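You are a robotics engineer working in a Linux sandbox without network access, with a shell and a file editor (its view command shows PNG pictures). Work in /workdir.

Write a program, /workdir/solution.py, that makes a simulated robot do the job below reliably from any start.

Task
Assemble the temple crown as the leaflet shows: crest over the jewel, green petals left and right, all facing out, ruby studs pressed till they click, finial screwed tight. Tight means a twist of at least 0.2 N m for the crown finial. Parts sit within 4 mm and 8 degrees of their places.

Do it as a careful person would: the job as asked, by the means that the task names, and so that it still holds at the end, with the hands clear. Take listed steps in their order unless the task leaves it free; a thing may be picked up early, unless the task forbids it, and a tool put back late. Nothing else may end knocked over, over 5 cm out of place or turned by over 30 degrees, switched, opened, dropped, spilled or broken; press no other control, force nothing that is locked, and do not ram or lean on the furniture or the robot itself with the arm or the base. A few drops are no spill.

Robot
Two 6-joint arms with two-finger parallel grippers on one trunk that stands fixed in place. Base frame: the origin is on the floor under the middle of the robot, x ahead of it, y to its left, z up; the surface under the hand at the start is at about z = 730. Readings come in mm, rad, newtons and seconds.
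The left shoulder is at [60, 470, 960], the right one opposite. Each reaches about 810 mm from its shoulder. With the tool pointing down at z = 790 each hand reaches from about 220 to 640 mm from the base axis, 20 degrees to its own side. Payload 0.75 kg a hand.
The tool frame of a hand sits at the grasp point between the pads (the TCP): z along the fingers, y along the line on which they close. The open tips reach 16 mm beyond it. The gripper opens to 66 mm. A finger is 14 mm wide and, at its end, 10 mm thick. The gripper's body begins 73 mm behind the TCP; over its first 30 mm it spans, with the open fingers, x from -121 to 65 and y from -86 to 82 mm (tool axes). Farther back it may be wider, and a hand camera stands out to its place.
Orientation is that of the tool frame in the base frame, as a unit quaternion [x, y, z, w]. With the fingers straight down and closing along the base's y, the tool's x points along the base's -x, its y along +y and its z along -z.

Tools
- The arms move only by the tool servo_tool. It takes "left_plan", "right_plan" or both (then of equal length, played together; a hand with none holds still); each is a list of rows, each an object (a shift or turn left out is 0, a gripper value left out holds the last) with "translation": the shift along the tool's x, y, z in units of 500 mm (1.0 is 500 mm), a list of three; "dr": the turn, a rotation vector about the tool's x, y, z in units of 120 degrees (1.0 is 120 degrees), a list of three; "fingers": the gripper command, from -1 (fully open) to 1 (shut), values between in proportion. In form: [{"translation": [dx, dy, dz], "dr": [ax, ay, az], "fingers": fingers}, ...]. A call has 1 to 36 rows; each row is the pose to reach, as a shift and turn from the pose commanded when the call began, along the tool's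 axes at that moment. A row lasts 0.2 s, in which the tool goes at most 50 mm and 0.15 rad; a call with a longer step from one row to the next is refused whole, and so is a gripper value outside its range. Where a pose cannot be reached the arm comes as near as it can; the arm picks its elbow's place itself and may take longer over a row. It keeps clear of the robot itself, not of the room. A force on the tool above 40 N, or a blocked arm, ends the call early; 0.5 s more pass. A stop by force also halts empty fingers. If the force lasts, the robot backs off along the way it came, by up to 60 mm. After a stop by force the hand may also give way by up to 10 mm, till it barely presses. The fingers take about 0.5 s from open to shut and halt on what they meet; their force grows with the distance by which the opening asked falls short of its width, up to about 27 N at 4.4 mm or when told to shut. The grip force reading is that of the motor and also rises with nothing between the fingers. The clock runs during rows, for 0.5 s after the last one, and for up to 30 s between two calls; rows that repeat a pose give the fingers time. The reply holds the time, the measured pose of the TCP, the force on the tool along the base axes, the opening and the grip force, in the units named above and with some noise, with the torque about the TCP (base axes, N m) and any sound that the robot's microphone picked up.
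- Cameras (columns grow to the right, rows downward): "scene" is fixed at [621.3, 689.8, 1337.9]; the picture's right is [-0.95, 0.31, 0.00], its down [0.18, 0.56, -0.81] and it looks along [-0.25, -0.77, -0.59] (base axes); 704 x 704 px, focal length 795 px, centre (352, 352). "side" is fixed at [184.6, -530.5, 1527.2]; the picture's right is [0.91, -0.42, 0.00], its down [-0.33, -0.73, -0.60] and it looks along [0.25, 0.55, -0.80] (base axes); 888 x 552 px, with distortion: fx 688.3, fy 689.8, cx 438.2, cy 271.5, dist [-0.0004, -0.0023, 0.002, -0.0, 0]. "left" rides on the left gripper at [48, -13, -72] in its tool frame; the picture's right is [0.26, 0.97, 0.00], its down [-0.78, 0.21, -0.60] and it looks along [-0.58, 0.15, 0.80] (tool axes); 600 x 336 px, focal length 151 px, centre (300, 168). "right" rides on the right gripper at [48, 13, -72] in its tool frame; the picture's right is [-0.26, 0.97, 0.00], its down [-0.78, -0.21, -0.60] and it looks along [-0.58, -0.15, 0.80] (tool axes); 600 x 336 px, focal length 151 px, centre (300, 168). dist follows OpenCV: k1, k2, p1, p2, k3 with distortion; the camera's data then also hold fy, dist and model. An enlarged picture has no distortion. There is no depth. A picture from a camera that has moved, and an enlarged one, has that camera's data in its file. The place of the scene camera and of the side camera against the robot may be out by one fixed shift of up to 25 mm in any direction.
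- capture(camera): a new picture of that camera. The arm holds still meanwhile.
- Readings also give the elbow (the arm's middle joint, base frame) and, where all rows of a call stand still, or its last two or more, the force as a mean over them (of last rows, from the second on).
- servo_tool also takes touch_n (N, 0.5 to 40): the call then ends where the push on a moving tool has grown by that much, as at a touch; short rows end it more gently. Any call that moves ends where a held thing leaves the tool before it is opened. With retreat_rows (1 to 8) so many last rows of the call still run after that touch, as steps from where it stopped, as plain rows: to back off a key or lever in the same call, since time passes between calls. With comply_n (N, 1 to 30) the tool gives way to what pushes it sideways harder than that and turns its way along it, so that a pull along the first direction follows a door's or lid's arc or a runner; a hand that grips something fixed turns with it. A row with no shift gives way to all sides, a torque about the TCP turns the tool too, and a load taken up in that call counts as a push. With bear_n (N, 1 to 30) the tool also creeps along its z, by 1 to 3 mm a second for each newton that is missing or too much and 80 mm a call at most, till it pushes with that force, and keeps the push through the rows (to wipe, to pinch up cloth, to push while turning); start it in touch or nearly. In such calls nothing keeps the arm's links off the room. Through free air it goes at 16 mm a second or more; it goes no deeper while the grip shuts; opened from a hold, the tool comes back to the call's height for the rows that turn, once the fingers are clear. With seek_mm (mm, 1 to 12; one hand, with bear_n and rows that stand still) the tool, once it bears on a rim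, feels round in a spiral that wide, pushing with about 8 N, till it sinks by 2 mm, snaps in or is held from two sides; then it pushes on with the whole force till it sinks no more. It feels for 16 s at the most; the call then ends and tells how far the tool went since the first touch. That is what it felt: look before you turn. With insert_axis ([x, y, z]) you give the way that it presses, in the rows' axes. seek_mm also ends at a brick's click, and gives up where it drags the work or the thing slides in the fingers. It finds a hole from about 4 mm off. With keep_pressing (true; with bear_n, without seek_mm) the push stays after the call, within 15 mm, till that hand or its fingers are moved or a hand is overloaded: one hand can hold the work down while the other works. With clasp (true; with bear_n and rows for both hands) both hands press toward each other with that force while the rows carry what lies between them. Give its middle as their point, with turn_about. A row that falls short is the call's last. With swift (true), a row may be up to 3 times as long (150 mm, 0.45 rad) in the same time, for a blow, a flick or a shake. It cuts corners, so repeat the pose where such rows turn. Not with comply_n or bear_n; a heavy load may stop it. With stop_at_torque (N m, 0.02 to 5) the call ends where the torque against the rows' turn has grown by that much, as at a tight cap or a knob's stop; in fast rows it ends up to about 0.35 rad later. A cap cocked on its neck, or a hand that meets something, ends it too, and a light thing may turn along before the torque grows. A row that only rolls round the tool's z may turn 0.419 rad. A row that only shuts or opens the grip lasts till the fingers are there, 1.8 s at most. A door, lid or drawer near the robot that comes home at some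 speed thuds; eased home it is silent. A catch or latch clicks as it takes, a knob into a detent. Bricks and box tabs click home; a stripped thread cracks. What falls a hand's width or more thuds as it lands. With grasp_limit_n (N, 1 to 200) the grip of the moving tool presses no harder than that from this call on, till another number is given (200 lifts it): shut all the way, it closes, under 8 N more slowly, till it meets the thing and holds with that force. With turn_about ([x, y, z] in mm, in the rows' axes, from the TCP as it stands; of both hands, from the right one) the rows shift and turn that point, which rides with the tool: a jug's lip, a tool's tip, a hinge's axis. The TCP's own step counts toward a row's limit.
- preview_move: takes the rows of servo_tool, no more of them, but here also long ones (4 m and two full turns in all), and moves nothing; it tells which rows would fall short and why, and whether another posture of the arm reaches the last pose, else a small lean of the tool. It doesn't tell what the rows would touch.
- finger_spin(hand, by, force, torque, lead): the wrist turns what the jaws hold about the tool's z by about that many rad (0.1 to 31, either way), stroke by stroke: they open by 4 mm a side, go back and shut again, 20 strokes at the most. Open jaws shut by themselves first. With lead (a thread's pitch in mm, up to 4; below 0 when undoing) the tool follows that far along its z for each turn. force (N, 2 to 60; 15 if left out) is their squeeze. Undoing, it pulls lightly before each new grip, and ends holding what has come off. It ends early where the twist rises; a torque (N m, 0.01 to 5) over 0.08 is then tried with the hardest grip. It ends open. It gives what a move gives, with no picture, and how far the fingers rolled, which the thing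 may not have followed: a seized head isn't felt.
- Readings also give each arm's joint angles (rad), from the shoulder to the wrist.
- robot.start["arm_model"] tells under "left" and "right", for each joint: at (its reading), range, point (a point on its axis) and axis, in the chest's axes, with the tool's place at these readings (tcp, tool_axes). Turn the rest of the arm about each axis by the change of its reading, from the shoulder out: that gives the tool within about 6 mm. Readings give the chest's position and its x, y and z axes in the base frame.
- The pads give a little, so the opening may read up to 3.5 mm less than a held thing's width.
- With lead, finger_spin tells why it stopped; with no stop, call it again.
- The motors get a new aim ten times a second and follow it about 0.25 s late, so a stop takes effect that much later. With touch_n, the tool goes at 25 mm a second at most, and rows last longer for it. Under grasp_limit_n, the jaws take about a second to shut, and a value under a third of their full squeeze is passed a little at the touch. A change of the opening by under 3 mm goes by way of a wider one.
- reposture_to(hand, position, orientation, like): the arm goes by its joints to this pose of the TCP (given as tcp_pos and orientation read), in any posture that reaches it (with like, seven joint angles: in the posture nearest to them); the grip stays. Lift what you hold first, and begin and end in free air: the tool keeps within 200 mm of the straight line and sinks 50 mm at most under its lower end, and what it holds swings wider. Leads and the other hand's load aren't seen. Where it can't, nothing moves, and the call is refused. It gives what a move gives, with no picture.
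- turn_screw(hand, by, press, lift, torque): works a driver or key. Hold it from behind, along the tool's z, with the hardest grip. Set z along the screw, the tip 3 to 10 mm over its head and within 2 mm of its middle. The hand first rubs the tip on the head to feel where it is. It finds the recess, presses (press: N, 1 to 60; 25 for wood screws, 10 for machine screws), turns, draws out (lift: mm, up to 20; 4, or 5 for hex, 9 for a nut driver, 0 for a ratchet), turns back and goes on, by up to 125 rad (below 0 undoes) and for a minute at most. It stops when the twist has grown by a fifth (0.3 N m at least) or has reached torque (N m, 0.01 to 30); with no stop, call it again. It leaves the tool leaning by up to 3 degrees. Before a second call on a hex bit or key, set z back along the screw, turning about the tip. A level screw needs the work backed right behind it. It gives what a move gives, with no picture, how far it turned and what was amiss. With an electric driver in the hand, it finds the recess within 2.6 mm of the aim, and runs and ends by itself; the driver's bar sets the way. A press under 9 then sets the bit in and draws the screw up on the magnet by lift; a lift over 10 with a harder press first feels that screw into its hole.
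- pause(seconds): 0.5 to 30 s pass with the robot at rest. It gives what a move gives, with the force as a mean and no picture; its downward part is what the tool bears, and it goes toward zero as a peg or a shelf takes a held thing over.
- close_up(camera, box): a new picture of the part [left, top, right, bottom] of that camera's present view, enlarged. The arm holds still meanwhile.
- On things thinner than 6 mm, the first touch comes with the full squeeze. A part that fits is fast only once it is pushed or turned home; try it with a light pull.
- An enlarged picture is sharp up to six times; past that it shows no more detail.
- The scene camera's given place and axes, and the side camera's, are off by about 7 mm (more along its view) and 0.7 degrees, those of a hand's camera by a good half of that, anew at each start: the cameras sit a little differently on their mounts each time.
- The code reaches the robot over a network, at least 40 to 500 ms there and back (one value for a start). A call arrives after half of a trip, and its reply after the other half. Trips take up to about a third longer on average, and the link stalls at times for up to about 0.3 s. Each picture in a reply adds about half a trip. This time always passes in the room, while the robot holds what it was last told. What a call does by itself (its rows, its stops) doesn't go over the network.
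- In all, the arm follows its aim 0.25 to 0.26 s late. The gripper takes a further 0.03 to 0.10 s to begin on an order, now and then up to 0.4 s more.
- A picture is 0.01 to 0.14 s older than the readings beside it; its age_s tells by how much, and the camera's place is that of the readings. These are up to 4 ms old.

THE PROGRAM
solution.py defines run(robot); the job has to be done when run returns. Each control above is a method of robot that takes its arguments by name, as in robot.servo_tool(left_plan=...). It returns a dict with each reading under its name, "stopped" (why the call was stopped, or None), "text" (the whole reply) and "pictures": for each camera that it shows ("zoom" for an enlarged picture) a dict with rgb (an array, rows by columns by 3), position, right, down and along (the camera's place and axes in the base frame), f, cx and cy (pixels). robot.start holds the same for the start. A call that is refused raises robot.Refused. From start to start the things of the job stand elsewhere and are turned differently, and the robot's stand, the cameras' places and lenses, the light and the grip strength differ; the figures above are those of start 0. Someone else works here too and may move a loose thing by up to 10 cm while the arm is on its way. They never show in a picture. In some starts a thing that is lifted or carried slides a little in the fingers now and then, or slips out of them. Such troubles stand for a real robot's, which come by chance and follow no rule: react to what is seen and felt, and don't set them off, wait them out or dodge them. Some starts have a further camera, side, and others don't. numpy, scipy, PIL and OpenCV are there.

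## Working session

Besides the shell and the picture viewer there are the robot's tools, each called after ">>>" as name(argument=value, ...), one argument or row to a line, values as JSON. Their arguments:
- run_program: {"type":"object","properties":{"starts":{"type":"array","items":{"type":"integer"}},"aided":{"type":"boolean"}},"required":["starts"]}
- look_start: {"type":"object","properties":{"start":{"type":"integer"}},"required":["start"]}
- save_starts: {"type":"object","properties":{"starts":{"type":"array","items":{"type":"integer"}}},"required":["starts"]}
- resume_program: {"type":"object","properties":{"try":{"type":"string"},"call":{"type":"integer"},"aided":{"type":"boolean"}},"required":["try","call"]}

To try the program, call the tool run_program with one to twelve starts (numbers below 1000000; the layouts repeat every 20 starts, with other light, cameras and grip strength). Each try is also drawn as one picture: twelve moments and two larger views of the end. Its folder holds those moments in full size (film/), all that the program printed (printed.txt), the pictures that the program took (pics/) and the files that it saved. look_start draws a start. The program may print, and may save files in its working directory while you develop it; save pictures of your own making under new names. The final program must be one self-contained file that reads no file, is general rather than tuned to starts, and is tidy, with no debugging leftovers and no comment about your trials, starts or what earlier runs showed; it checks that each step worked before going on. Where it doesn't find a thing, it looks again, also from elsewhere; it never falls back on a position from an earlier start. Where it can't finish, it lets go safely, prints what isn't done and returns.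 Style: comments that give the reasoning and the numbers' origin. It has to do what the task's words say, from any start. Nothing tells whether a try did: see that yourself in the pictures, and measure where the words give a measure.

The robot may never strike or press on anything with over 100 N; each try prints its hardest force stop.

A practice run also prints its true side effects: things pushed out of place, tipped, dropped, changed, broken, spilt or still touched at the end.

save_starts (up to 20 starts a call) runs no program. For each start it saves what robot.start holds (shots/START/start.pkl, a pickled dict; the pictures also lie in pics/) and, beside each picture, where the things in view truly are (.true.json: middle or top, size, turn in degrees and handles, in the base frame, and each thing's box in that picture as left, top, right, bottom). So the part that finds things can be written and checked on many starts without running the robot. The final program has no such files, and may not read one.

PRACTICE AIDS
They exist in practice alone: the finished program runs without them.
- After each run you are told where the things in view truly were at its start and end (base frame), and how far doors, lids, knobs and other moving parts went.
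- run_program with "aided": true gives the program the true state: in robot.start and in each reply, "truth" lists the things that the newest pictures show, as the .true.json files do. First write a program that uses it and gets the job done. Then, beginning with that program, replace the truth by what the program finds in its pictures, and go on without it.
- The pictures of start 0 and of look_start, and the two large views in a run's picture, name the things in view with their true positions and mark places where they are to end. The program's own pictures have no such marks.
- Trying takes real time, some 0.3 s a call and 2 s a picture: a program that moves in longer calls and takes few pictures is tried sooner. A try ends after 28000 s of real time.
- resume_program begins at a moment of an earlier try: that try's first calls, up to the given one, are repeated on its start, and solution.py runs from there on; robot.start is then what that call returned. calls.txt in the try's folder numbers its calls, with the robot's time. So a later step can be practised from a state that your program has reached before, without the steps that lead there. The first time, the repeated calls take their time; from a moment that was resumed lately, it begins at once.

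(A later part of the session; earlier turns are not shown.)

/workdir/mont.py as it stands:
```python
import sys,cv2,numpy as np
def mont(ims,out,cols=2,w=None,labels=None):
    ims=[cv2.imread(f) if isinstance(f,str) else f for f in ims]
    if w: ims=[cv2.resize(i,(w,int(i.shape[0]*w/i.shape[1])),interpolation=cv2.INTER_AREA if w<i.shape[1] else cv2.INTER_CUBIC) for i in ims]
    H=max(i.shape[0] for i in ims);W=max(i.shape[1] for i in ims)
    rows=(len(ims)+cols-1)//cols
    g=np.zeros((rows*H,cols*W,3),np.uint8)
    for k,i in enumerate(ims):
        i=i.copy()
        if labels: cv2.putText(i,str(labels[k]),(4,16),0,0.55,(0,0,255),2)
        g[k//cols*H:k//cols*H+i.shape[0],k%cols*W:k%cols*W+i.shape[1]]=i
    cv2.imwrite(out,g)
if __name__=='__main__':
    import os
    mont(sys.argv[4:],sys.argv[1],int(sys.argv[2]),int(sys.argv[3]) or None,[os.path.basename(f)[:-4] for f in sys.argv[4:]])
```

```bash
cd /workdir && cat src/i_room.py src/j_finder.py
```

```text
# ---------------------------------------------------------------------------------------------
# The room as the program knows it: cameras, arms and things, and moves through the free air
# ---------------------------------------------------------------------------------------------

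# Someone may put a loose part down anywhere, so the hands travel over the highest of them.
ANYTHING_LOOSE = Shape([box((-200, 260), (-450, 550), (TABLE, 45))], spacing=100)


class Room:
    def __init__(self, robot):
        self.robot, self.rng = robot, np.random.default_rng(0)
        scene, fit = find_tray(View(robot.start["pictures"]["scene"]))
        if fit.share < 0.25:
            raise Trouble("the tray isn't in sight")
        seen = scene.told @ inv(scene.T)
        tray = pose([seen[0, 3], seen[1, 3], MAT_HEIGHT], rz(rotvec(seen[:3, :3])[2]))
        self.furniture, self.last_relief = furniture(tray), (None, None)
        self.arms = [Arm(robot, side, tray) for side in ("left", "right")]
        self.base = Thing(BASE, Place(None, pose()))
        self.things = [self.base]
        self.offering = None  # the arm that holds a thing up for the other to take
        self.cameras = {"scene": scene}
        if "side" in robot.start["pictures"]:
            side = View(robot.start["pictures"]["side"])
            self.cameras["side"] = side.at(inv(tray) @ side.told)
        self.rests = {arm: self.resting_place(arm) for arm in self.arms}

    def other(self, arm):
        return self.arms[arm is self.arms[0]]

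    def nearer_arm(self, at):
        return min(self.arms, key=lambda arm: norm(arm.root[:3, 3] - at))

    def held_by(self, arm):
        return [thing for thing in self.things if not thing.lost and thing.place.on is arm]

    def relief(self, *but, more=()):
        """The heights of the furniture, of the things but those and the held ones, and of more solids."""
        solids = [(thing.shape, thing.T) for thing in self.things
                  if thing not in but and not thing.lost and not isinstance(thing.place.on, Arm)] + list(more)
        key = b"".join(T.tobytes() for _, T in solids)
        if key != self.last_relief[0]:
            self.last_relief = key, Relief(solids, self.furniture)
        return self.last_relief[1]

    def parked(self, arm):
        return np.abs(arm.goal - self.rests[arm]).max() < 0.1

    # --- moves ---

    def passage(self, arm, opening=None):
        loads = [apply(thing.place.seat, thing.shape.points[::3]) for thing in self.held_by(arm)]
        more = [(ANYTHING_LOOSE, pose())]
        if self.offering is self.other(arm):
            more += [solid[1:] for solid in self.offering.solids(self.offering.q, self.offering.width)]
            more += [(thing.shape, thing.T) for thing in self.held_by(self.offering)]
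        return Passage(arm, self.relief(more=more), max(arm.width, opening or 0), loads)

    def clear_height(self, arm, T, least, opening=None):
        """The height over the pose T from which the hand can travel, or as near to it as the arm reaches."""
        heights = np.linspace(0, max(self.passage(arm, opening).headroom(T), least), 30)
        room = slack(arm.joints_for(shifted(T, np.outer(heights, Z))))
        return heights[np.cumprod(room >= min(room[0], 0) - 0.02).sum() - 1]

    def rise(self, arm, least=0.0):
        arm.lift(self.clear_height(arm, arm.tool, least))

    def travel(self, arm, q, opening=None):
        """Takes the hand over all that stands about, to these joint angles."""
        if arm.adrift:
            arm.anchor()
        if not arm.swing(self.passage(arm, opening).route(arm.goal, q), opening=opening):
            raise Trouble(f"the {arm.side} arm was stopped on its way")

    def hover(self, arm, T, least, opening=None):
        """Brings the hand over the pose T, the other arm having made way."""
        if self.offering is not self.other(arm):
            self.park(self.other(arm))
        self.travel(arm, arm.joints_for(shifted(T, self.clear_height(arm, T, least, opening) * Z)), opening)

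    def resting_place(self, arm):
        """Joint angles off to the arm's side at which it hides least of the tray from the fixed cameras."""
        outward = 1 if arm.side == "left" else -1
        spots = np.vstack([box(range(-100, 240, 60), range(-300, 480, 60), [20]),
                           box(range(-60, 61, 30), range(-60, 61, 30), (40, 100, 160))])

        def hidden(q):
            return sum(np.any([shape.hides(T, view.eye, spots) for _, shape, T in arm.solids(q, 66)], 0).sum()
                       for view in self.cameras.values()) + 20 * abs(q[0])

        rests = np.array([[outward * waist, shoulder, elbow, 0, 1.4, 0] for waist in (-0.1, 0.1, 0.5, 0.9, 1.3)
                          for shoulder, elbow in ((-0.45, 1.8), (0.1, 1.35))])
        return min(rests[self.passage(arm).grade(rests) == len(Passage.ASIDE)], key=hidden)

    def park(self, arm):
        if not self.parked(arm):
            self.travel(arm, self.rests[arm])

    # --- pictures ---

    def solids(self, seer=None):
        solids = [(thing, thing.shape, thing.T) for thing in self.things if not thing.lost]
        solids += [(TRAY, shape, pose()) for shape in RACK_SHAPES + [SLAB]]
        for arm in self.arms:
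            solids += arm.solids(arm.q, arm.width)[:2 if arm is seer else None]  # its own body is behind it
        return solids

    def look(self, arm, at=None, zoom=1):
        view = arm.picture(at, zoom)
        view.solids = self.solids(arm)
        return view

    def look_close(self, arm, at, radius):
        """The hand camera's picture of all within this radius of a point."""
        distance = norm(at - (arm.tool @ arm.lens)[:3, 3])
        return self.look(arm, at, np.clip(arm.whole.size[1] / 2 * distance / radius / arm.whole.f, 1, 6))

    def watch(self, name, at=None, radius=None):
        """A fixed camera's picture, of all within a radius of a point if these are given."""
        whole = self.cameras[name]
        half = middle = whole.size / 2
        if at is not None:
            half = half * np.clip(radius * whole.f / norm(at - whole.eye) / half.min(), 1 / 6, 1)
            middle = np.clip(whole.project(at), half, whole.size - half)
        reply = self.robot.close_up(camera=name, box=np.r_[middle - half, middle + half].tolist())
        view = View(reply["pictures"]["zoom"], whole.T)
        view.solids = self.solids()
        return view

    def watchers(self, at, radius, but=()):
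        """Close-ups from those fixed cameras that have a free view of some of this region."""
        spots = at + radius * box(*[(-0.4, 0.4)] * 3)
        names = []
        for name, whole in self.cameras.items():
            whole.solids = self.solids()
            if whole.shows(spots, but).sum() >= 3:
                names.append(name)
        return [self.watch(name, at, radius) for name in names]

    # --- calibration ---

    def calibrate(self):
        """Each arm looks at the tray from several sides; the fixed cameras' places are set right, too."""
        for arm, aside in zip(self.arms, ([60, 200, 10], [60, -130, 20])):
            for attempt in range(12):
                done = len(arm.sightings)
                at = np.array(aside if attempt % 2 else [30, 0, 30], float)
                self.look_from_above(arm, at, 300, lowest=SPINDLE_TOP + 65)
                # The readings are up to 6 degrees off at first, and good to a degree after three views.
                doubt = np.arange(-12, 13, 2) if done < 1 else np.arange(-6, 7, 2) if done < 3 else [0]
                whole = self.look(arm)
                cameras = [turned(whole.T, DEG * np.array(w), arm.tool[:3, 3]) for w in itertools.product(doubt, repeat=3)]
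                found, _ = search_tray(whole, np.array(cameras), True)
                views = [found, self.look(arm, at, 2.5).at(found.T)]
                fit = fit_outline(views, lambda eye: tray_outline(eye, True), pose(), [4, 3, 2, 2], belief(30, 10), [self.base, TRAY])
                if fit.share > 0.5 and fit.hits > 120:
                    arm.learn(found.at(inv(fit.T) @ found.T), fit.information)
                if len(arm.sightings) == 5:
                    break
            else:
                raise Trouble(f"the {arm.side} hand's camera doesn't make out the tray")
        self.park(self.arms[1])
        for name, whole in list(self.cameras.items()):
            cameras = np.array([shifted(whole.T, d) for d in box(*[range(-40, 41, 5)] * 2, [-20, 0, 20])])
            found, _ = search_tray(self.watch(name), cameras, True)
            self.cameras[name] = whole.at(found.T)
            views = [found, self.watch(name, np.array([60.0, -60, 20]), 170)]
            fit = fit_outline(views, lambda eye: tray_outline(eye, True), pose(), [4, 3, 2, 2], belief(30, 10), [self.base, TRAY])
            self.cameras[name] = whole.at(inv(fit.T) @ found.T)
            if fit.share < 0.5 or fit.hits < 120:
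                del self.cameras[name]

    def look_from_above(self, arm, at, distance, slant=(0, 60), lowest=0.0):
        """Takes the hand camera to a random place with a free view of a point: so far from it, and
        between these angles from the upright.  The hand stays if it has no such place."""
        self.park(self.other(arm))
        passage, solids = self.passage(arm, 66), [solid for solid in self.solids() if solid[0] is not arm]
        toward = np.arctan2(*(at - arm.root[:3, 3])[1::-1])
        for _ in range(2000):
            yaw, lean, roll = self.rng.uniform([-60, -45, -150], [60, 15, 150]) * DEG
            R = rz(toward + yaw) @ ry(lean) @ rz(roll) @ np.diag([-1.0, 1, -1])
            camera = pose(R=R) @ arm.lens
            eye = at - camera[:3, 2] * distance * self.rng.uniform(0.85, 1.15)
            T = pose(eye - camera[:3, 3], R)
            q = arm.joints_for(T)
            if (slant[0] < np.arccos(-camera[2, 2]) / DEG < slant[1] and T[2, 3] > lowest and slack(q) > 0.1
                    and passage.grade(q[None])[0] == len(Passage.ASIDE)
                    and not any(shape.hides(S, eye, between(pose(at), pose(eye), 0.15)[None, :3, 3]) for _, shape, S in solids)):
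                return self.travel(arm, q, 66)

    def take_bearings(self, arm, at):
        """Adds a view of the racks and the mat's border from where the hand is to the arm's calibration."""
        view, fit = fit_tray(self.look(arm, at, 1.5), [5, 3, 2, 2], prior=belief(5, 2))
        if fit.share > 0.5 and fit.hits > 30:
            arm.learn(view, fit.information)
# ---------------------------------------------------------------------------------------------
# Measuring things whose places are roughly known
# ---------------------------------------------------------------------------------------------

# Of an outline in the right place 0.7 to 0.95 lies on edges, and of one in a wrong place under 0.45.
GOOD_FIT, SOME_FIT = 0.6, 0.48
# The fingers centre and square what they hold; it can slide, and swing about their closing line.
IN_HAND = belief([2, 0.6, 2], [1.5, 4, 1.5])
ON_THE_MAT = belief([3, 3, 0.1], [0.05, 0.05, 3])
ON_THE_SPINDLE = belief([0.6, 0.6, 0.2], [0.1, 0.1, 4])


def grid(x, y, step):
    """Points on the level 0, in rows along y."""
    return np.stack(np.meshgrid(np.arange(*x, step), np.arange(*y, step), [0.0], indexing="ij"), -1)[:, :, 0]


def around(T, mm, degrees, step):
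    """Poses on a level with T, shifted and turned about the upright by up to so much."""
    turns = pose(T[:3, 3], rz(np.arange(-degrees, degrees + 0.1, step) * DEG) @ T[:3, :3])
    return shifted(turns, grid((-mm, mm + 0.1), (-mm, mm + 0.1), step).reshape(-1, 1, 3)).reshape(-1, 4, 4)


def at_rest(T):
    """Information for a part that rests at about this pose: on level ground its height and tilt are known."""
    level = abs(T[2, 2]) > np.cos(2 * DEG)
    return belief([4, 4, 0.3], [0.3, 0.3, 8]) if level else belief([4, 4, 2], 6)


def joint_outline(things):
    """The outline of things that move as one, in the frame of the first."""
    seats = [inv(things[0].T) @ thing.T for thing in things]
    known = {}

    def outline(eye):
        key = (eye / (0.03 * norm(eye))).round().tobytes()  # it hardly changes within two degrees
        if key not in known:
            parts = []
            for thing, seat in zip(things, seats):
                E = placed(seat, thing.shape.outline(apply(inv(seat), eye)))
                for other, other_seat in zip(things, seats):
                    if other is not thing:
                        E = E[~other.shape.hides(other_seat, eye, E[:, :3])]
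                parts.append(E)
            known[key] = np.vstack(parts)
        return known[key]

    return outline


class Finder(Room):
    def with_riders(self, carrier):
        return [carrier] + [thing for thing in self.things if not thing.lost and thing.rides_on(carrier)]

    def crown(self):
        return self.with_riders(self.base)

    def seek(self, things, views, poses, step, prior, tries=2):
        """The best of these poses for things that move as one; of two that look alike, the nearer."""
        way = np.linalg.norm(gap(things[0].T, poses) * [1, 1, 1, 20, 20, 20], axis=1)
        edges = Edges(views, things[0].middle, step, things)
        return edges.locate(joint_outline(things), poses, prior, tries, 0.03 * way / max(way.max(), 1))

    def measure_crown(self, views):
        """Follows the base, which slides on the mat, and the wide tier, which turns on the spindle."""
        fit = self.seek(self.crown(), views, around(self.base.T, 10, 10, 2.0), 2.0, lambda T: ON_THE_MAT, 1)
        if fit.sought < 60:
            return
        if fit.share < SOME_FIT:
            self.base.lost = True
            raise Trouble("the base isn't where it was")
        self.base.move(fit.T)
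        for tier in [thing for thing in self.crown() if thing.kind is WIDE_TIER]:
            fit = self.seek(self.with_riders(tier), views, around(tier.T, 0, 28, 2.0), 1.2, lambda T: ON_THE_SPINDLE, 1)
            if fit.sought > 60 and fit.share > SOME_FIT:
                tier.move(fit.T)

    def measure_in_hand(self, arm, thing, views):
        """Finds how the thing sits in the fingers, also after it has swung or slid in them."""
        pads = arm.tool @ pose(TIP - 4 * Z)
        slips = pose(box(range(-10, 11, 2), [0], range(-6, 15, 2))[:, None], ry(np.arange(-48, 49, 4) * DEG))
        poses = pads @ slips.reshape(-1, 4, 4) @ inv(pads) @ thing.T
        fit = self.seek([thing], views, poses, 2.0, lambda T: belief_for(T, IN_HAND, pads), 3)
        if fit.sought > 20 and fit.share > SOME_FIT:
            thing.move(fit.T)

    def is_there(self, thing, views):
        """Whether the views show the thing in its place."""
        if thing.rides_on(self.base):
            self.measure_crown(views)
        fit = verdict(views, thing.shape.outline, thing.T, [thing])
        self.noted_verdict(thing, fit, views)
        return fit.sought > 20 and fit.share > SOME_FIT

    def confirm(self, arm, thing):
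        """Looks whether the thing is there, before taking it.  One that is plugged in is where its place
        is, so only the others are measured: a leaf that shows its edge gives a worse pose than its rack."""
        view = self.look_close(arm, thing.middle, 1.5 * thing.shape.radius + (40 if thing.rides_on(self.base) else 15))
        self.note([view], thing)
        if thing.rides_on(self.base):
            self.measure_crown([view])
        if thing.place.depth:
            fit = verdict([view], thing.shape.outline, thing.T, [thing])
        elif isinstance(thing.place.on, Arm):
            poses = np.vstack([around(shifted(thing.T, z * Z), 6, 0, 2.0) for z in range(-10, 5, 2)])
            fit = self.seek([thing], [view], poses, 2.0, lambda T: belief(3, 4))
        else:
            poses = around(thing.T, 10, 0 if len(thing.kind.turns) == 36 and abs(thing.T[2, 2]) > 0.5 else 10, 2.0)
            fit = self.seek([thing], [view], poses, 2.0, lambda T: belief([3, 3, 0.5], [1, 1, 3]))
        self.noted_verdict(thing, fit, [])
        if fit.sought < 20:  # the fingers hide it; they will tell
            return
        if fit.share < SOME_FIT:
            thing.lost = not isinstance(thing.place.on, Arm)
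            raise Trouble(f"the {thing.kind.name} isn't where it should be")
        if not thing.place.depth:
            thing.move(fit.T)
```

```bash
cd /workdir && cat src/k_survey.py src/l_handling.py
```

```text
# ---------------------------------------------------------------------------------------------
# Finding things whose places aren't known
# ---------------------------------------------------------------------------------------------

GROUND_STEP = 2.5
GROUND = grid((MAT[0] - 4, MAT[1] + 24), (-400, 600), GROUND_STEP)  # from the table's edges to the leaflet
BEYOND_MAT = np.maximum(np.maximum(MAT[0] - GROUND[..., 0], GROUND[..., 0] - MAT[1]), np.abs(GROUND[..., 1]) - MAT[3])
GROUND[BEYOND_MAT > 6] += TABLE * Z
# A part may lean on the tray's edge, or on a rack.
TILTS = np.array([np.eye(3)] + [rot(heading(yaw * DEG) * tilt * DEG) for yaw in range(0, 360, 45) for tilt in range(8, 41, 8)])


def strangeness(view):
    """For each point of the ground, how deep (mm) it lies in a patch that hasn't the ground's colour."""
    shown, tints = view.shows(GROUND.reshape(-1, 3)).reshape(BEYOND_MAT.shape), view.tints(GROUND)
    strange = np.zeros(shown.shape, bool)
    # Gold and silver differ from the wood's tint by 0.4 and more, and from the mat's by 0.6.
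    for ground, enough in ((shown & (BEYOND_MAT < -2), 0.35), (shown & (BEYOND_MAT > 2), 0.25)):
        if ground.any():
            strange |= ground & (np.linalg.norm(tints - np.median(tints[ground], axis=0), axis=-1) > enough)
    return GROUND_STEP * cv2.distanceTransform(strange.astype(np.uint8), cv2.DIST_L2, 3)


def resting_poses(kind, relief, spots):
    """How a part can rest with its middle over these spots: tilted so that the middle comes lowest."""
    points = kind.shape.points - kind.shape.points.mean(0)
    corners = points[ConvexHull(points).vertices]
    corners, poses = corners[::len(corners) // 120 + 1], []
    for R in kind.stances:
        T = pose(spots, R)
        rise = relief.rise(T, corners, [0])[0]
        foot = -(corners @ R[2]).min()
        uneven = rise - foot > relief.under(T, corners).min(1) + 1
        if uneven.any() and abs(R[2, 2]) > 0.9:
            tilted = pose(spots[uneven, None], TILTS @ R)
            rises = relief.rise(tilted.reshape(-1, 4, 4), corners, [0])[0].reshape(-1, len(TILTS))
            T[uneven], rise[uneven] = tilted[np.arange(len(rises)), rises.argmin(1)], rises.min(1)
        poses.append(shifted(T, np.outer(rise, Z))[rise < foot + 40])
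    return np.vstack(poses) @ pose(-kind.shape.points.mean(0))


def paint(kind, T, views):
    """The colour of the face of a part at the pose T: "red", "green", or None if it is plain or out of sight."""
    P = apply(T, FACES[kind])
    for view in views:
        if unit(view.eye - P[0]) @ T[:3, 0] < -0.3 and view.sees(P).all():
            # The log of red over green is 0 to 0.5 on silver and gold, over 1 on red and under -0.7 on green.
            red = np.median(view.tints(P[None])[0, :, 0])
            if not -0.5 < red < 0.8:
                return "red" if red > 0 else "green"


class Surveyor(Finder):
    def take_stock(self):
        """Notes what stands in the racks, tells the petals apart, and finds which way each face looks."""
        leaves = [Thing(RED_PETAL, place) for place in PETAL_RACKS] + [Thing(CREST, CREST_RACK)]
        self.things += leaves + [Thing(HALO, HALO_STAND)] + [Thing(STUD, place) for place in STUD_RACKS]
        unread = leaves + [self.base]
        for _ in range(25):
            at = unread[0].middle * [1, 1, 0] + 35 * Z
            arm = self.nearer_arm(at)
            self.look_from_above(arm, at, 250, (35, 65))
            view = self.look_close(arm, at, 110)
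            for thing in list(unread):
                for turn in pose(R=rz(np.arange(0, 360, 45 if thing is self.base else 180) * DEG)):
                    shown = view.shows(apply(thing.T @ turn, FACES[thing.kind]), [thing]).all()
                    colour = shown and paint(thing.kind, thing.T @ turn, [view])
                    if colour and thing in unread:
                        unread.remove(thing)
                        thing.place = thing.place.turned(turn)
                        if thing.kind is RED_PETAL and colour == "green":
                            thing.kind = GREEN_PETAL
            if not unread:
                self.things += [Thing(kind, None) for kind in (WIDE_TIER,) + BEADS + (FINIAL,)]
                return
        raise Trouble(f"the face of the {unread[0].kind.name} isn't to be seen")

    def missing(self):
        return [thing for thing in self.things if thing.lost]

    def identify(self, views, spot):
        """Tells which of the missing things, if any, lies near this spot, and notes its pose."""
        relief, edges, found = self.relief(), Edges(views, spot + 15 * Z, 3.0), []
        spots = spot * [1, 1, 0] + grid((-45, 46), (-45, 46), 3.0).reshape(-1, 3)
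        for thing in {thing.kind: thing for thing in self.missing()}.values():
            poses = resting_poses(thing.kind, relief, spots)
            upright = poses[:, 2, 2] > 0.5
            found += [(edges.locate(thing.shape.outline, these, at_rest), thing)
                      for these in (poses[upright], poses[~upright]) if len(these)]
        self.note_found(views, spot, found)
        fit, thing = max(found, key=lambda pair: (pair[0].share - 0.3) * np.sqrt(pair[0].hits))
        if fit.share > GOOD_FIT and fit.hits > 60:
            thing.place, thing.lost = Place(None, fit.T), False
            if thing.kind in FACES:  # a leaf's outline is the same on both sides; the plain one is its back
                front = thing.place.turned(HALF_TURN) if fit.T[2, 0] > 0 else thing.place
                thing.place = front if paint(thing.kind, front.T, views) else front.turned(HALF_TURN)
            return thing

    def survey(self):
        """Looks over the table from above, and closely at each strange patch, until nothing is missing."""
        for thing in self.missing():
            self.look_again(thing)
        for y in (290, 30, -250) * 4:
            if not self.missing():
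                return
            at = np.array([60.0, y, 0])
            arm = self.nearer_arm(at)
            self.look_from_above(arm, at, 330, (0, 25))
            overview = self.look(arm, at, 1.5)
            fresh = np.linalg.norm(GROUND - at, axis=-1) < 260
            for _ in range(8):
                depth = strangeness(overview) * fresh
                self.note_overview(overview, depth)
                if not self.missing() or depth.max() < 4.5:
                    break
                spot = GROUND[np.unravel_index(depth.argmax(), depth.shape)]
                thing = self.identify(self.views_around(spot + 15 * Z, 70), spot)
                if thing:
                    overview.solids.append((thing, thing.shape, thing.T))
                fresh &= np.linalg.norm(GROUND - spot, axis=-1) > (10 if thing else 25)
        if self.missing():
            raise Trouble(f"the {self.missing()[0].kind.name} is nowhere to be seen")

    def look_again(self, thing):
        """Looks from other sides for a thing that wasn't seen in its rack or on the crown."""
        if thing is self.base:
            views = self.views_around(thing.T[:3, 3] + 40 * Z, 190, self.crown())
            fit = self.seek(self.crown(), views, around(thing.T, 112, 20, 4.0), 4.0, lambda T: ON_THE_MAT)
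            if fit.share < GOOD_FIT:
                raise Trouble("the base is nowhere to be seen")
            thing.move(fit.T)
            thing.lost = False
        elif thing.place is not None and thing.place.depth:
            views = self.views_around(thing.middle, thing.shape.radius + 35, [thing])
            thing.lost = not self.is_there(thing, views)

    def inspect(self, arm, thing):
        """Checks that a thing which was just put down is in its place."""
        views = [self.look_close(arm, thing.middle, thing.shape.radius + 35)]
        if not self.is_there(thing, views + self.watchers(thing.middle, thing.shape.radius + 35, [thing])):
            self.look_again(thing)
        if thing.lost:
            raise Trouble(f"the {thing.kind.name} hasn't stayed in its place")

    def views_around(self, at, radius, but=()):
        """Close-ups of a region from the hand camera, upright and slanting, and from the fixed cameras."""
        arm, views = self.nearer_arm(at), []
        for slant in ((0, 30), (35, 60)):
            self.look_from_above(arm, at, 220, slant)
            views.append(self.look_close(arm, at, radius))
        return views + self.watchers(at, radius, but)
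# ---------------------------------------------------------------------------------------------
# Taking and putting
# ---------------------------------------------------------------------------------------------

# Offsets of the tries at a mouth, which takes a part from about 1.5 mm off; each group of tries
# follows a new measurement.
PECKS = [np.zeros((2, 3)), 1.7 * heading(np.array([0, 180, 90, 270]) * DEG),
         2.8 * heading(np.array([45, 225, 135, 315]) * DEG)]
CONTACT = 6.0  # N; in free air, friction reads less than half of that


class Handler(Surveyor):
    def take(self, arm, thing, index, turn):
        """Picks a thing up by the grip of this index, with the yaw `turn` among those that look the same."""
        kind = thing.kind
        hold, width = kind.grips[index], kind.widths[index]
        thing.place = thing.place.turned(kind.turns[turn])
        planned = thing.middle
        self.hover(arm, thing.T @ hold, 45, float(opening_for(width, TAKING)))
        self.take_bearings(arm, thing.middle)
        self.confirm(arm, thing)
        if norm(thing.middle - planned) > 12:
            raise Trouble(f"the {kind.name} has been moved")
        top = apply(thing.T, thing.shape.points)[:, 2].max()
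        arm.descend(thing.T @ hold, min(top - apply(thing.T @ hold, TIP)[2] + 10, 26), 3)
        self.confirm(arm, thing)
        T, place = thing.T @ hold, thing.place
        arm.descend(T, 0, 1.0)
        arm.grip(0)
        # The pads give, so the opening reads up to 3.5 mm less than the width.
        if not max(width - 5, width / 3) < arm.width < width + 2:
            self.withdraw(arm)
            raise Trouble(f"the fingers didn't close on the {kind.name}")
        arm.gripped, thing.hold = arm.width, hold
        thing.place = Place(arm, small(gap(pose(), inv(arm.tool) @ T) * [1, 0, 1, 0, 1, 0]) @ inv(hold))
        if self.offering:
            self.offering.grip(float(opening_for(self.offering.width + 3, TAKING)))
        if not arm.lift(place.depth + 10, 4):
            self.let_go(arm, thing, place)
            raise Trouble(f"the {kind.name} is stuck")
        self.rise(arm)
        self.end_offer()
        self.check_hold(arm, thing)

    def check_hold(self, arm, thing):
        if arm.width < arm.gripped / 2:
            thing.place, thing.lost = Place(None, thing.T), True
            raise Trouble(f"the {thing.kind.name} has slipped out of the fingers")

    def offer(self, arm, thing, q):
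        """Holds the thing up for the other hand to take."""
        self.park(self.other(arm))
        self.travel(arm, q)
        self.check_hold(arm, thing)
        self.offering = arm

    def end_offer(self):
        """The hand on top leaves first."""
        if self.offering:
            self.park(self.other(self.offering))
            giver, self.offering = self.offering, None
            self.park(giver)

    def access_as_held(self, arm, thing, place):
        """The planned grip stands for the real one while they differ by no more than a measurement errs."""
        real = inv(thing.place.seat)
        change = gap(thing.hold, real)
        hold = thing.hold if norm(change[:3]) < 4 and norm(change[3:]) < 7 * DEG else real
        return Access([arm], self.relief(), thing.kind.held(hold, arm.width + 2), place, LEAVING)

    def line_up(self, arm, thing, place):
        """Holds the thing just over its place and measures both; returns the place in the yaw to use."""
        for _ in range(3):
            access = self.access_as_held(arm, thing, place)
            if np.isinf(access.cost[0, 0]):
                break
            turned_place = place.turned(thing.kind.turns[access.turn[0, 0]])
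            planned = turned_place.T @ inv(thing.place.seat)
            self.hover(arm, planned, place.depth + 35)
            self.take_bearings(arm, place.T[:3, 3])
            arm.descend(planned, place.depth + 15, 3)
            self.check_hold(arm, thing)
            at = apply(thing.T, thing.shape.low[2] * Z)
            views = [self.look_close(arm, at, thing.shape.radius + 30)] + self.watchers(at, 70, [thing])
            self.note(views, thing)
            if place.on is not None:
                self.measure_crown(views)
            self.measure_in_hand(arm, thing, views)
            change = gap(planned, turned_place.T @ inv(thing.place.seat))
            if norm(change[:3]) < 6 and norm(change[3:]) < 8 * DEG:
                return turned_place
            self.rise(arm)
        raise Trouble(f"the {thing.kind.name} sits askew in the fingers")

    def sink(self, arm, seat, tip, height, stride):
        """Lowers the tool until the tip is so high over its seat; False if it is held up on the way."""
        for _ in range(60):
            left = arm.miss(seat, tip)[2] - height
            if left < 0.3:
                return True
            if arm.push > CONTACT:
                break
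            arm.glide(shifted(arm.tool_at(arm.goal), -np.clip(left + 0.5, 2, stride) * Z), 3)
        return False

    def enter(self, arm, seat, tip, depth):
        """Feels the tip into a mouth that is so high over its seat."""
        arm.descend(seat, depth + 1.8, 0.6, tip)
        # On the mouth's chamfer it takes a few N more to make the arm give way sideways.
        if not self.sink(arm, seat, tip, depth - 4, 2.5):
            arm.bear(6, tip)
            self.mark("nudge", arm, seat, tip, 5)
        return arm.miss(seat, tip)[2] < depth - 3

    def insert(self, arm, thing, place):
        """Gets the thing started in its place; returns that, the tool's pose there and the thing's tip."""
        for offsets in PECKS:
            turned_place = self.line_up(arm, thing, place)
            seat, tip = turned_place.T @ inv(thing.place.seat), apply(thing.place.seat, thing.shape.low[2] * Z)
            for offset in offsets:
                if not place.depth or self.enter(arm, shifted(seat, offset), tip, place.depth):
                    return turned_place, seat, tip
                arm.relax()
                arm.lift(12, 5)
                self.check_hold(arm, thing)
            self.rise(arm)
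        raise Trouble(f"the {thing.kind.name} doesn't go in")

    def put(self, arm, thing, place):
        arm.heard.clear()
        place, seat, tip = self.insert(arm, thing, place)
        if not place.depth:
            arm.descend(seat, 3, 1.5, tip)
        for force in (3, 6, 9, 12):
            self.sink(arm, seat, tip, 1, 12)
            arm.bear(force, tip)
            self.mark("press", arm, seat, tip, force)
            if arm.miss(seat, tip)[2] < 3.5 and arm.push > CONTACT - 1.5:
                break
        else:
            raise Trouble(f"the {thing.kind.name} doesn't go down to its seat")
        if thing.kind is STUD and place.on is not None:
            self.snap(arm, tip)
        self.let_go(arm, thing, place)

    def snap(self, arm, point):
        """Presses harder and harder until a stud is heard to snap in; most do at under 10 N."""
        for force in (7, 12, 17, 22):
            if not snapped(arm.heard):
                arm.bear(force, point)

    def press_home(self, stud):
        """Presses a stud that stands in its hole down with the shut fingertips; True if it snaps in."""
        pusher = Kind("fingertips", STUD.shape, across(STUD.shape.high[2], 0.0, 0), 36)
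        access = Access(self.arms, self.relief(stud), pusher, stud.place, 0)
        i, index = np.unravel_index(access.cost.argmin(), access.cost.shape)
        if np.isinf(access.cost[i, index]):
            return False
        arm, hold = self.arms[i], pusher.turns[access.turn[i, index]] @ pusher.grips[index]
        self.hover(arm, stud.T @ hold, 45, 20)
        self.take_bearings(arm, stud.middle)
        self.confirm(arm, stud)
        arm.grip(0)
        arm.descend(stud.T @ hold, 7, 0.8)
        arm.heard.clear()
        self.sink(arm, stud.T @ hold, TIP, -3, 2.5)
        self.snap(arm, TIP)
        arm.relax()
        arm.lift(20, 5)
        self.rise(arm, 25)
        return snapped(arm.heard)

    def let_go(self, arm, thing, place):
        arm.relax()
        thing.place = place
        self.withdraw(arm)

    def withdraw(self, arm):
        arm.grip(float(opening_for(arm.width + 2, LEAVING)))
        arm.lift(20, 5)
        self.rise(arm, 25)


def snapped(sounds):
    """Whether a stud is fast after these sounds: it snaps in, and pops out."""
    return [sound for sound in sounds if sound in ("snap", "click", "pop")][-1:] in (["snap"], ["click"])
```

```bash
cd /workdir && cat src/m_carry.py src/n_screw.py src/o_job.py
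```

```text
# ---------------------------------------------------------------------------------------------
# Ways from here to there.  Where no one grip serves at both ends, the part is put down on the
# way and taken anew; one that is upside down or lies on its side is handed from hand to hand.
# ---------------------------------------------------------------------------------------------

STOP_COST, OFFER_COST = 6.0, 14.0  # on the scale of Access, where a tight squeeze costs 8


class Carrier(Handler):
    def vacant(self, place, but):
        return all(other is but or other.lost or norm(other.T[:2, 3] - place.T[:2, 3]) > 8
                   or abs(other.T[2, 3] - place.T[2, 3]) > 25 for other in self.things)

    def stops(self, thing):
        """The places where this thing can wait, upright."""
        if thing.kind in LEAVES:
            places = PETAL_RACKS + [CREST_RACK]
            if len(self.crown()) < 8:  # later the wide tier is in the way
                places += [Place(self.base, slot(degrees), 15) for degrees in range(0, 360, 45)]
            return [place.turned(pose(R=rz(yaw))) for place in places if self.vacant(place, thing) for yaw in (0, np.pi)]
        if thing.kind is STUD:
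            return [place for place in STUD_RACKS if self.vacant(place, thing)]
        return [Place(None, pose(spot)) for spot in self.free_spots(thing)]

    def free_spots(self, thing):
        """Spots on the mat with room for the thing and the fingers, nearest to the crown first."""
        spots = box(np.arange(MAT[0] + 50, MAT[1] - 30, 40), np.arange(-120, 300, 40), [0])
        room = int(thing.shape.radius) + 20
        free = spots[self.relief(thing).rise(pose(spots), np.zeros((1, 3)), [room])[0] <= 0]
        return sorted(free, key=lambda spot: norm(spot - self.base.T[:3, 3]))[:10]

    def set_down(self, arm, thing):
        """Frees the hand: at a stop if its grip serves at one, else onto the mat just as the thing is held."""
        R = thing.T[:3, :3]
        level = [Place(None, pose(spot - (thing.shape.points @ R[2]).min() * Z, rz(yaw * DEG) @ R), lean=np.pi / 2)
                 for spot in self.free_spots(thing) for yaw in range(0, 360, 60)]
        for places in (self.stops(thing), level):
            costs = [self.access_as_held(arm, thing, place).cost[0, 0] + self.rng.uniform(0, 2) for place in places]
            if np.isfinite(costs).any():
                self.put(arm, thing, places[np.argmin(costs)])
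                thing.lost = places is level  # it may topple
                return
        raise Trouble(f"there is no place to put the {thing.kind.name} down")

    def onward(self, thing, target):
        """(access, cost from there on) for the target and for each stop on the way to it."""
        relief = self.relief(thing)
        goal = Access(self.arms, relief, thing.kind, target, LEAVING)
        stops = [Access(self.arms, relief, thing.kind, place, TAKING) for place in self.stops(thing)]
        ways = [(goal, 0.0)]
        for _ in range(2):
            ways = ways[:1] + [(stop, STOP_COST + min(best_carry(stop, access)[0] + cost for access, cost in ways))
                               for stop in stops]
        return ways

    def offer_for(self, thing, source, ways):
        """The best way of holding the thing up for the other hand: cost, arm's and grip's index, joints."""
        kind, best = thing.kind, (np.inf,)
        middle = (self.arms[0].root[:3, 3] + self.arms[1].root[:3, 3]) / 2
        spots = pose(middle + box((220, 300), (-80, 0, 80), (40, 100)))
        T = (spots[:, None] @ pose(R=rz(np.arange(0, 360, 15) * DEG))).reshape(-1, 4, 4)
        for flat in np.argsort(source.cost, axis=None)[:12]:
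            i, index = np.unravel_index(flat, source.cost.shape)
            giver, width = self.arms[i], kind.widths[index]
            q = giver.joints_for(T @ kind.grips[index])
            passage = Passage(giver, self.relief(thing), width, [])
            room = np.where(passage.grade(q) == len(Passage.ASIDE), slack(q), -1)
            for k in np.argsort(-room)[:3]:
                cost = source.cost[i, index] + OFFER_COST + 3 * ramp(room[k], 0.5, 0)
                if room[k] > 0.05 and cost < best[0]:
                    relief = self.relief(thing, more=[solid[1:] for solid in giver.solids(q[k], width)])
                    taking = Access(self.arms, relief, kind, Place(None, T[k]), TAKING)
                    taking.cost[i] = np.inf
                    cost += min(best_carry(taking, access)[0] + rest for access, rest in ways)
                    best = min(best, (cost, i, index, q[k]), key=lambda way: way[0])
        return best

    def source(self, thing):
        more = [solid[1:] for solid in self.offering.solids(self.offering.q, self.offering.width)] if self.offering else []
        return Access(self.arms, self.relief(thing, more=more), thing.kind, thing.place, TAKING)

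    def next_leg(self, things, target, whim):
        """The cheapest start toward the target for any of these things, which are alike:
        thing, arm, grip's index, yaw's index, and the place to put it or the joints to offer it at.
        whim: how much chance adds to the costs, so that what has failed is tried in another way."""
        sources, legs = [self.source(thing) for thing in things], []
        for source in sources:
            source.cost += self.rng.uniform(0, whim, source.cost.shape)

        def consider(thing, source, ways):
            for access, rest in ways:
                cost, i, index = best_carry(source, access)
                legs.append((cost + rest, thing, self.arms[i], index, source.turn[i, index], access.place))

        for thing, source in zip(things, sources):
            consider(thing, source, [(Access(self.arms, self.relief(thing), thing.kind, target, LEAVING), 0)])
        if min(leg[0] for leg in legs) > STOP_COST:
            for thing, source in zip(things, sources):
                ways = self.onward(thing, target)
                consider(thing, source, ways)
                if min(leg[0] for leg in legs) > OFFER_COST + 6 and not self.offering:
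                    cost, *way = self.offer_for(thing, source, ways)
                    if way:
                        legs.append((cost, thing, self.arms[way[0]], way[1], source.turn[way[0], way[1]], way[2]))
        best = min(legs, key=lambda leg: leg[0])
        if np.isinf(best[0]):
            raise Trouble(f"no hand can get the {things[0].kind.name} to its place")
        self.chosen(best)
        return best[1:]

    def fetch(self, things, target, whim):
        """Returns an arm and the one of these things that it holds by a grip that serves at the target."""
        for _ in range(5):
            thing, arm, index, turn, end = self.next_leg(things, target, whim)
            self.take(arm, thing, index, turn)
            if end is target:
                return arm, thing
            if isinstance(end, Place):
                self.put(arm, thing, end)
            else:
                self.offer(arm, thing, end)
            things = [thing]
        raise Trouble(f"the {things[0].kind.name} gets no nearer to its place")
# ---------------------------------------------------------------------------------------------
# The finial.  Only the last joint turns it: then the rest of the arm stands still, and the base,
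# which slides at 3 N, isn't dragged about.
# ---------------------------------------------------------------------------------------------

FINIAL_SEAT, THREAD_START, PITCH = 164.0, 6.3, 1.0  # over the mat, over the seat, and mm a turn
STROKE = 2.5  # the joint goes this far to either side (rad)
# Twists as read, in N m.  The joint's friction and the running thread read 0.1 together; the
# last one leaves the 0.2 that is asked for with as much again to spare.
SEATED, TIGHT = 0.2, 0.5
GRIP_FOR_TURNING = FINIAL.grips[np.argmin(FINIAL.grips[:, 2, 2])]


def twist(arm):
    return arm.read("moment")[2]


class Screwer(Carrier):
    def start_thread(self, arm, finial, place):
        """Sets the finial on the spindle's end; returns its place and the point of the tool that bears on it."""
        for _ in range(4):
            turned_place = self.line_up(arm, finial, place)
            seat, tip = turned_place.T @ inv(finial.place.seat), finial.place.seat[:3, 3]
            arm.descend(seat, THREAD_START + 2.5, 0.6, tip)
            self.sink(arm, seat, tip, THREAD_START - 1.5, 2.5)
            arm.bear(3, tip)
            # On the spindle's rim it stands only 2 mm higher, which the readings can't tell; but it stands aside.
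            views = [self.look_close(arm, finial.middle, 50)] + self.watchers(finial.middle - 20 * Z, 70, [finial])
            self.measure_crown(views)
            self.measure_in_hand(arm, finial, views)
            self.mark("thread", arm, place.T @ inv(finial.place.seat), finial.place.seat[:3, 3], 0)
            if norm((finial.T - place.T)[:2, 3]) < 1.8:
                return turned_place, tip
            arm.relax()
            arm.lift(12, 5)
            self.rise(arm)
        raise Trouble("the finial doesn't go onto the spindle")

    def tighten(self, arm, tip):
        """Turns on in small steps, and presses so that the base grips the mat; True once the twist is there."""
        for force in (12, 18, 24):
            arm.bear(force, tip)
            for _ in range(8):
                arm.roll(arm.goal[5] + 0.012)  # the joint gives 0.12 N m for that
                self.mark_twist("tighten", arm, tip)
                if twist(arm) > TIGHT:
                    return True
            if twist(arm) < SEATED:
                break
        arm.bear(3, tip)
        return False

    def stroke(self, arm, tip):
        """Turns the finial to the end of the joint's stroke; True if it has become tight on the way."""
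        for _ in range(12):
            if arm.goal[5] > STROKE - 0.01:
                break
            running = arm.roll(min(arm.goal[5] + 0.85, STROKE), stop_at_torque=0.1)
            self.mark_twist("roll", arm, tip)
            if (not running or twist(arm) > SEATED) and self.tighten(arm, tip):
                return True
        return False

    def measure_height(self, arm, finial, place):
        """Finds how far over its seat the finial stands on the spindle, with the fingers open."""
        at = finial.middle
        views = [self.look_close(arm, at - 15 * Z, 65)] + self.watchers(at - 40 * Z, 90, [finial])
        self.note(views, finial)
        self.measure_crown(views)
        poses = shifted(place.T, np.outer(np.arange(-1, 9.0), Z))
        fit = self.seek([finial], views, poses, 1.0, lambda T: belief([0.5, 0.5, 2], 0.5))
        self.noted_verdict(finial, fit, [])
        if fit.sought > 20 and fit.share < SOME_FIT:
            finial.lost = True
            raise Trouble("the finial has come off the spindle")
        finial.move(fit.T)
        return finial.T[2, 3] - FINIAL_SEAT

    def screw_on(self, arm, finial, place):
        place, tip = self.start_thread(arm, finial, place)
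        arm.roll(-STROKE)  # so that the thread has caught by most of a turn before the fingers first open
        for _ in range(int(THREAD_START / PITCH * np.pi / STROKE) + 5):
            tight = self.stroke(arm, tip)
            arm.roll(arm.q[5])
            arm.relax()
            if finial.place.on is arm:
                finial.place = place.turned(pose(THREAD_START * Z))
            arm.grip(float(opening_for(FINIAL.widths[0], 10)))
            if not tight:
                arm.roll(-STROKE)
            height = self.measure_height(arm, finial, place)
            self.mark_twist(f"height {height:.1f}", arm, tip)
            if tight:
                break
            upright = leaning(np.arctan2(arm.tool[1, 0], arm.tool[0, 0]), 0)
            tip = inv(GRIP_FOR_TURNING)[:3, 3]
            arm.descend(pose(finial.T[:3, 3] - upright @ tip, upright), 0, 0.6, tip)
            arm.grip(0)
            arm.bear(2, tip)
        arm.lift(20, 5)
        self.rise(arm, 25)
        if not tight or height > 2.5:
            raise Trouble("the finial doesn't come tight on its seat")
# ---------------------------------------------------------------------------------------------
# The job
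# ---------------------------------------------------------------------------------------------

ATTEMPTS = 6


class Job(Screwer):
    def __init__(self, robot):
        super().__init__(robot)
        self.steps = []
        self.mounted = {}  # the thing in each of the leaflet's places

    def leaflet(self):
        """The leaflet's steps in their order, as (kind, place); the jewel is under the slot at 180 degrees."""
        def in_slots(kind, *angles):
            return [(kind, Place(self.base, slot(degrees), 15)) for degrees in angles]

        def on_spindle(kind, height, **more):
            return [(kind, Place(self.base, pose(height * Z), SPINDLE_TOP - height, **more))]

        wide = next(thing for thing in self.things if thing.kind is WIDE_TIER)
        return (in_slots(CREST, 180) + in_slots(RED_PETAL, 45, 135, 315, 225) + in_slots(GREEN_PETAL, 90, 270)
                + on_spindle(WIDE_TIER, BASE_TOP) + [(STUD, Place(wide, pose(hole), 7)) for hole in STUD_HOLES]
                + on_spindle(ROUND_TIER, 92) + on_spindle(RING, 124) + on_spindle(SMALL_TIER, 137)
                + on_spindle(FINIAL, FINIAL_SEAT, lean=3 * DEG) + in_slots(HALO, 0))

    def free_hands(self):
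        """Takes the hands up from wherever a step broke off, and puts down what they hold."""
        for arm in sorted(self.arms, key=lambda arm: arm is self.offering):
            if not self.parked(arm):
                if arm.push > CONTACT:
                    arm.relax()
                self.rise(arm)
        self.end_offer()
        for arm in self.arms:
            for thing in self.held_by(arm):
                self.check_hold(arm, thing)
                self.set_down(arm, thing)

    def try_to_mount(self, kind, place, whim):
        spare = [thing for thing in self.things if thing.kind is kind and thing not in self.mounted.values()]
        thing = next((thing for thing in spare if thing.place.origin is place), None)
        fast = False
        if thing is None:
            arm, thing = self.fetch(spare, place, whim)
            if kind is FINIAL:
                self.screw_on(arm, thing, place)
            else:
                self.put(arm, thing, place)
            fast = snapped(arm.heard)
            self.inspect(arm, thing)
        elif kind is FINIAL:
            raise Trouble("the finial is on the spindle, but not tight")
        if kind is STUD and not fast and not self.press_home(thing):
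            raise Trouble("the ruby stud doesn't click")
        self.mounted[place] = thing

    def mount(self, kind, place):
        for attempt in range(ATTEMPTS):
            try:
                if attempt:
                    self.free_hands()
                self.survey()
                return self.try_to_mount(kind, place, 3.0 * attempt)
            except Trouble as trouble:
                print(f"Trouble with the {kind.name}: {trouble}.")
        raise Trouble(f"the {kind.name} isn't on after {ATTEMPTS} attempts")

    def check_crown(self):
        """Looks the whole crown over; what isn't in its place any more no longer counts as mounted."""
        views = self.views_around(self.base.T[:3, 3] + 90 * Z, 125, self.crown())
        self.measure_crown(views)
        for place, thing in list(self.mounted.items()):
            fit = verdict(views, thing.shape.outline, thing.T, [thing])
            self.noted_verdict(thing, fit, [])
            if fit.sought > 40 and fit.share < SOME_FIT:
                self.look_again(thing)
            if thing.lost:
                del self.mounted[place]

    def assemble(self):
        self.calibrate()
        self.take_stock()
        self.steps = self.leaflet()
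        for _ in range(2):
            for kind, place in self.steps:
                if place not in self.mounted:
                    self.mount(kind, place)
                    self.step_done(kind)
            self.check_crown()
            if len(self.mounted) == len(self.steps):
                return
        raise Trouble("a part has come out of its place again")

    def leave(self):
        """Lets go of everything and takes the hands away."""
        for action in (self.free_hands, self.free_hands, lambda: [self.park(arm) for arm in self.arms]):
            try:
                action()
            except Trouble as trouble:
                print(f"Trouble in leaving: {trouble}.")


def run(robot):
    job = None
    try:
        job = Job(robot)
        job.assemble()
        print("The crown is assembled.")
    except (Trouble, robot.Refused) as trouble:
        undone = [kind.name for kind, place in job.steps if place not in job.mounted] if job and job.steps else ["all"]
        print(f"Not finished: {trouble}.  Still to be put on: {', '.join(undone)}.")
    if job:
        job.leave()
```

```bash
cd /workdir && ls /tmp/m_start8 | tail -5; cat dev/mock.py | head -60; cat dev/off.py | head -30; cat summ.py; cat dev/sh.sh; grep -E "==|PRINT" /tmp/m_start8/log.txt | tail -12 | cut -c1-200
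```

```text
ck_629.pkl
ck_665.pkl
ck_77.pkl
log.txt
trace.pkl
# kinematic stand-in for the robot, to catch Python errors: python3 dev/mock.py START
import pickle,sys,os,json,glob,numpy as np
S=int(sys.argv[1]); os.makedirs(f'/tmp/m_start{S}',exist_ok=True); os.chdir(f'/tmp/m_start{S}')
exec(compile(open('/workdir/solution.py').read(),'/workdir/solution.py','exec'))
class Mock:
    class Refused(Exception): pass
    def __init__(s):
        s.start=pickle.load(open(f'/workdir/shots/{S}/start.pkl','rb')); s.r={k:v for k,v in s.start.items() if k!='pictures'}; s.r['text']=''; s.held={}; s.r['left_wrist_force']=s.r['right_wrist_force']=[0,0,0]
        s.start['truth']=[t for f in glob.glob(f'/workdir/shots/{S}/pics/*.true.json') for t in json.load(open(f))['things']]
        s.T={h:pose(s.r[h+'_tcp_pos'],Rotation.from_quat(s.r[h+'_orientation']).as_matrix()) for h in('left','right')}
        s.mount={h:inv(s.T[h])@View(s.start['pictures'][h]).told for h in s.T}; s.cmd=dict(s.T)
    def servo_tool(s,left_plan=None,right_plan=None,**o):
        for h,p in(('left',left_plan),('right',right_plan)):
            if not p: continue
            assert len(p)<=36; last=s.cmd[h]
            for row in p:
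                T=s.cmd[h]@pose(np.array(row['translation'])*500,rot(np.array(row['dr'])*120*DEG)); g=gap(last,T); last=T
                assert norm(g[:3])<=50 and norm(g[3:])<=0.15,g
            s.cmd[h]=last; s.T[h]=T=last.copy(); s.r['clock']+=0.2*len(p)+0.7
            s.r[h+'_tcp_pos']=T[:3,3].tolist(); s.r[h+'_orientation']=Rotation.from_matrix(T[:3,:3]).as_quat().tolist(); s.r[h+'_gripper_width']=max(33*(1-p[-1]['fingers']),s.held.get(h,3))
        return dict(s.r)
    def finger_spin(s,**k): return dict(s.r)
    def reposture_to(s,**k): return dict(s.r)
    def close_up(s,camera,box):
        p=dict(s.start['pictures'][camera]); H,W=p['rgb'].shape[:2]; k=W/(box[2]-box[0])
        M=np.array([[k,0,-box[0]*k],[0,k,-box[1]*k]]); p['rgb']=cv2.warpAffine(p['rgb'],M,(W,H))
        p['f']*=k; p['cx']=(p['cx']-box[0])*k; p['cy']=(p['cy']-box[1])*k
        if camera in s.T:
            C=s.T[camera]@s.mount[camera]; p.update(position=C[:3,3],right=C[:3,0],down=C[:3,1],along=C[:3,2])
        return dict(pictures={'zoom':p},text='',stopped=None)
if len(sys.argv)>2: exec(sys.argv[2])
run(Mock())
# offline environment: all sources + dev lib
import glob,os
os.environ.setdefault('OMP_NUM_THREADS','1')
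for _f in sorted(glob.glob('/workdir/src/[a-z]_*.py')): exec(compile(open(_f).read(),_f,'exec'))
exec(open('/workdir/dev/lib.py').read().replace("LOG=open('log.txt','w')","LOG=sys.stdout"))
sys.path.insert(0,'/workdir')
from mont import mont
def draw(view,E=None,scale=1,col=(0,255,0),img=None,r=1):
    if img is None: img=cv2.resize(view.rgb[...,::-1],None,fx=scale,fy=scale,interpolation=cv2.INTER_CUBIC).copy()
    if E is not None and len(E):
        E=E[view.sees(E[:,:3],-50)]
        for u in (view.project(E[:,:3])+0.5)*scale-0.5: cv2.circle(img,(int(u[0]*8),int(u[1]*8)),int(r*8),col,-1,cv2.LINE_AA,3)
    return img
def ol(shape,T,view): return placed(T,shape.outline(apply(inv(T),view.eye)))
def crop(view,img,P,half,scale=1):
    u=((view.project(P)+.5)*scale).astype(int); im=cv2.copyMakeBorder(img,half,half,half,half,cv2.BORDER_CONSTANT)
    u=np.clip(u,0,np.array(img.shape[1::-1])); return im[u[1]:u[1]+2*half,u[0]:u[0]+2*half]
def rectify(view,P,half=(35,35),k=10,normal=None):
    """picture resampled on the vertical plane through P; grid every 5 mm"""
    n=unit((view.eye-P)*[1,1,0]) if normal is None else normal; e=np.cross(Z,n)
    a,b=np.meshgrid(np.arange(-half[0],half[0],1/k),np.arange(half[1],-half[1],-1/k))
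    Q=P+a[...,None]*e+b[...,None]*Z
    im=sample(view.rgb,view.project(Q))[...,::-1].copy()
    for x in range(-half[0]//5*5,half[0],5): cv2.line(im,(int((x+half[0])*k),0),(int((x+half[0])*k),8 if x%10 else 16),(0,255,255))
    return im
def trace(run):
    out=[]
    with open(f'/workdir/runs/{run}/trace.pkl','rb') as h:
        while True:
            try: out.append(pickle.load(h))
import sys,re
for r in sys.argv[1:]:
    print('---',r); cur=None
    for l in open(f'/workdir/runs/{r}/log.txt'):
        if '==' in l:
            if cur: print(cur)
            cur=re.sub(r'\s+',' ',l.strip().replace('== ','')); 
        elif cur:
            if 'nudge' in l: cur+=' N'
            elif 'sink to' in l and 'to -1' not in l: cur+=' +' if 'True' in l else ' -'
            elif '!!' in l: cur+=' CLICK' if 'click' in l else ' STOP' if 'stopped' in l else ' !'+l[l.index('['   ,5):][:60].strip()
            elif 'press' in l: cur+=' p'
            elif 'fit' in l and float(l.split(' v ')[1].split()[1])<0.45: cur+=' lowfit('+l.split('fit')[1].split()[0]+')'
            elif 'Trouble' in l or 'Error' in l: cur+=' '+l.strip()[:90]
    print(cur)
show () 
{ 
    awk -v a=$2 -v b=$3 '{split($1,x,"["); n=x[2]+0; if(n>=a&&n<=b) print}' runs/$1/log.txt | cut -c1-170
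}
[484 561] == ruby stud [130.  50.  12.] -> [28.6 16.5 74. ] L 5.3 lean 45
[518 597] == ruby stud [180.  50.  12.] -> [ 0. 33. 74.] L 2.7 lean -38
[554 635] == round tier [131. 362.   0.] -> [ 0.  0. 92.] L 0.3 lean 23
[593 677] == beaded ring [ 35.  388.   -7.5] -> [  0.   0. 124.] L 0.2 lean 23
[629 719] == small tier [  3.  284.   -0.5] -> [  0.   0. 137.] L 0.2 lean 23
[665 755] PRINT Trouble with the finial: no hand can get the finial to its place.
[665 755] PRINT Trouble with the finial: no hand can get the finial to its place.
[665 755] PRINT Trouble with the finial: no hand can get the finial to its place.
[665 755] PRINT Trouble with the finial: no hand can get the finial to its place.
[665 755] PRINT Trouble with the finial: no hand can get the finial to its place.
[665 755] PRINT Trouble with the finial: no hand can get the finial to its place.
[665 755] PRINT Not finished: the finial isn't on after 6 attempts.  Still to be put on: finial, halo.
```

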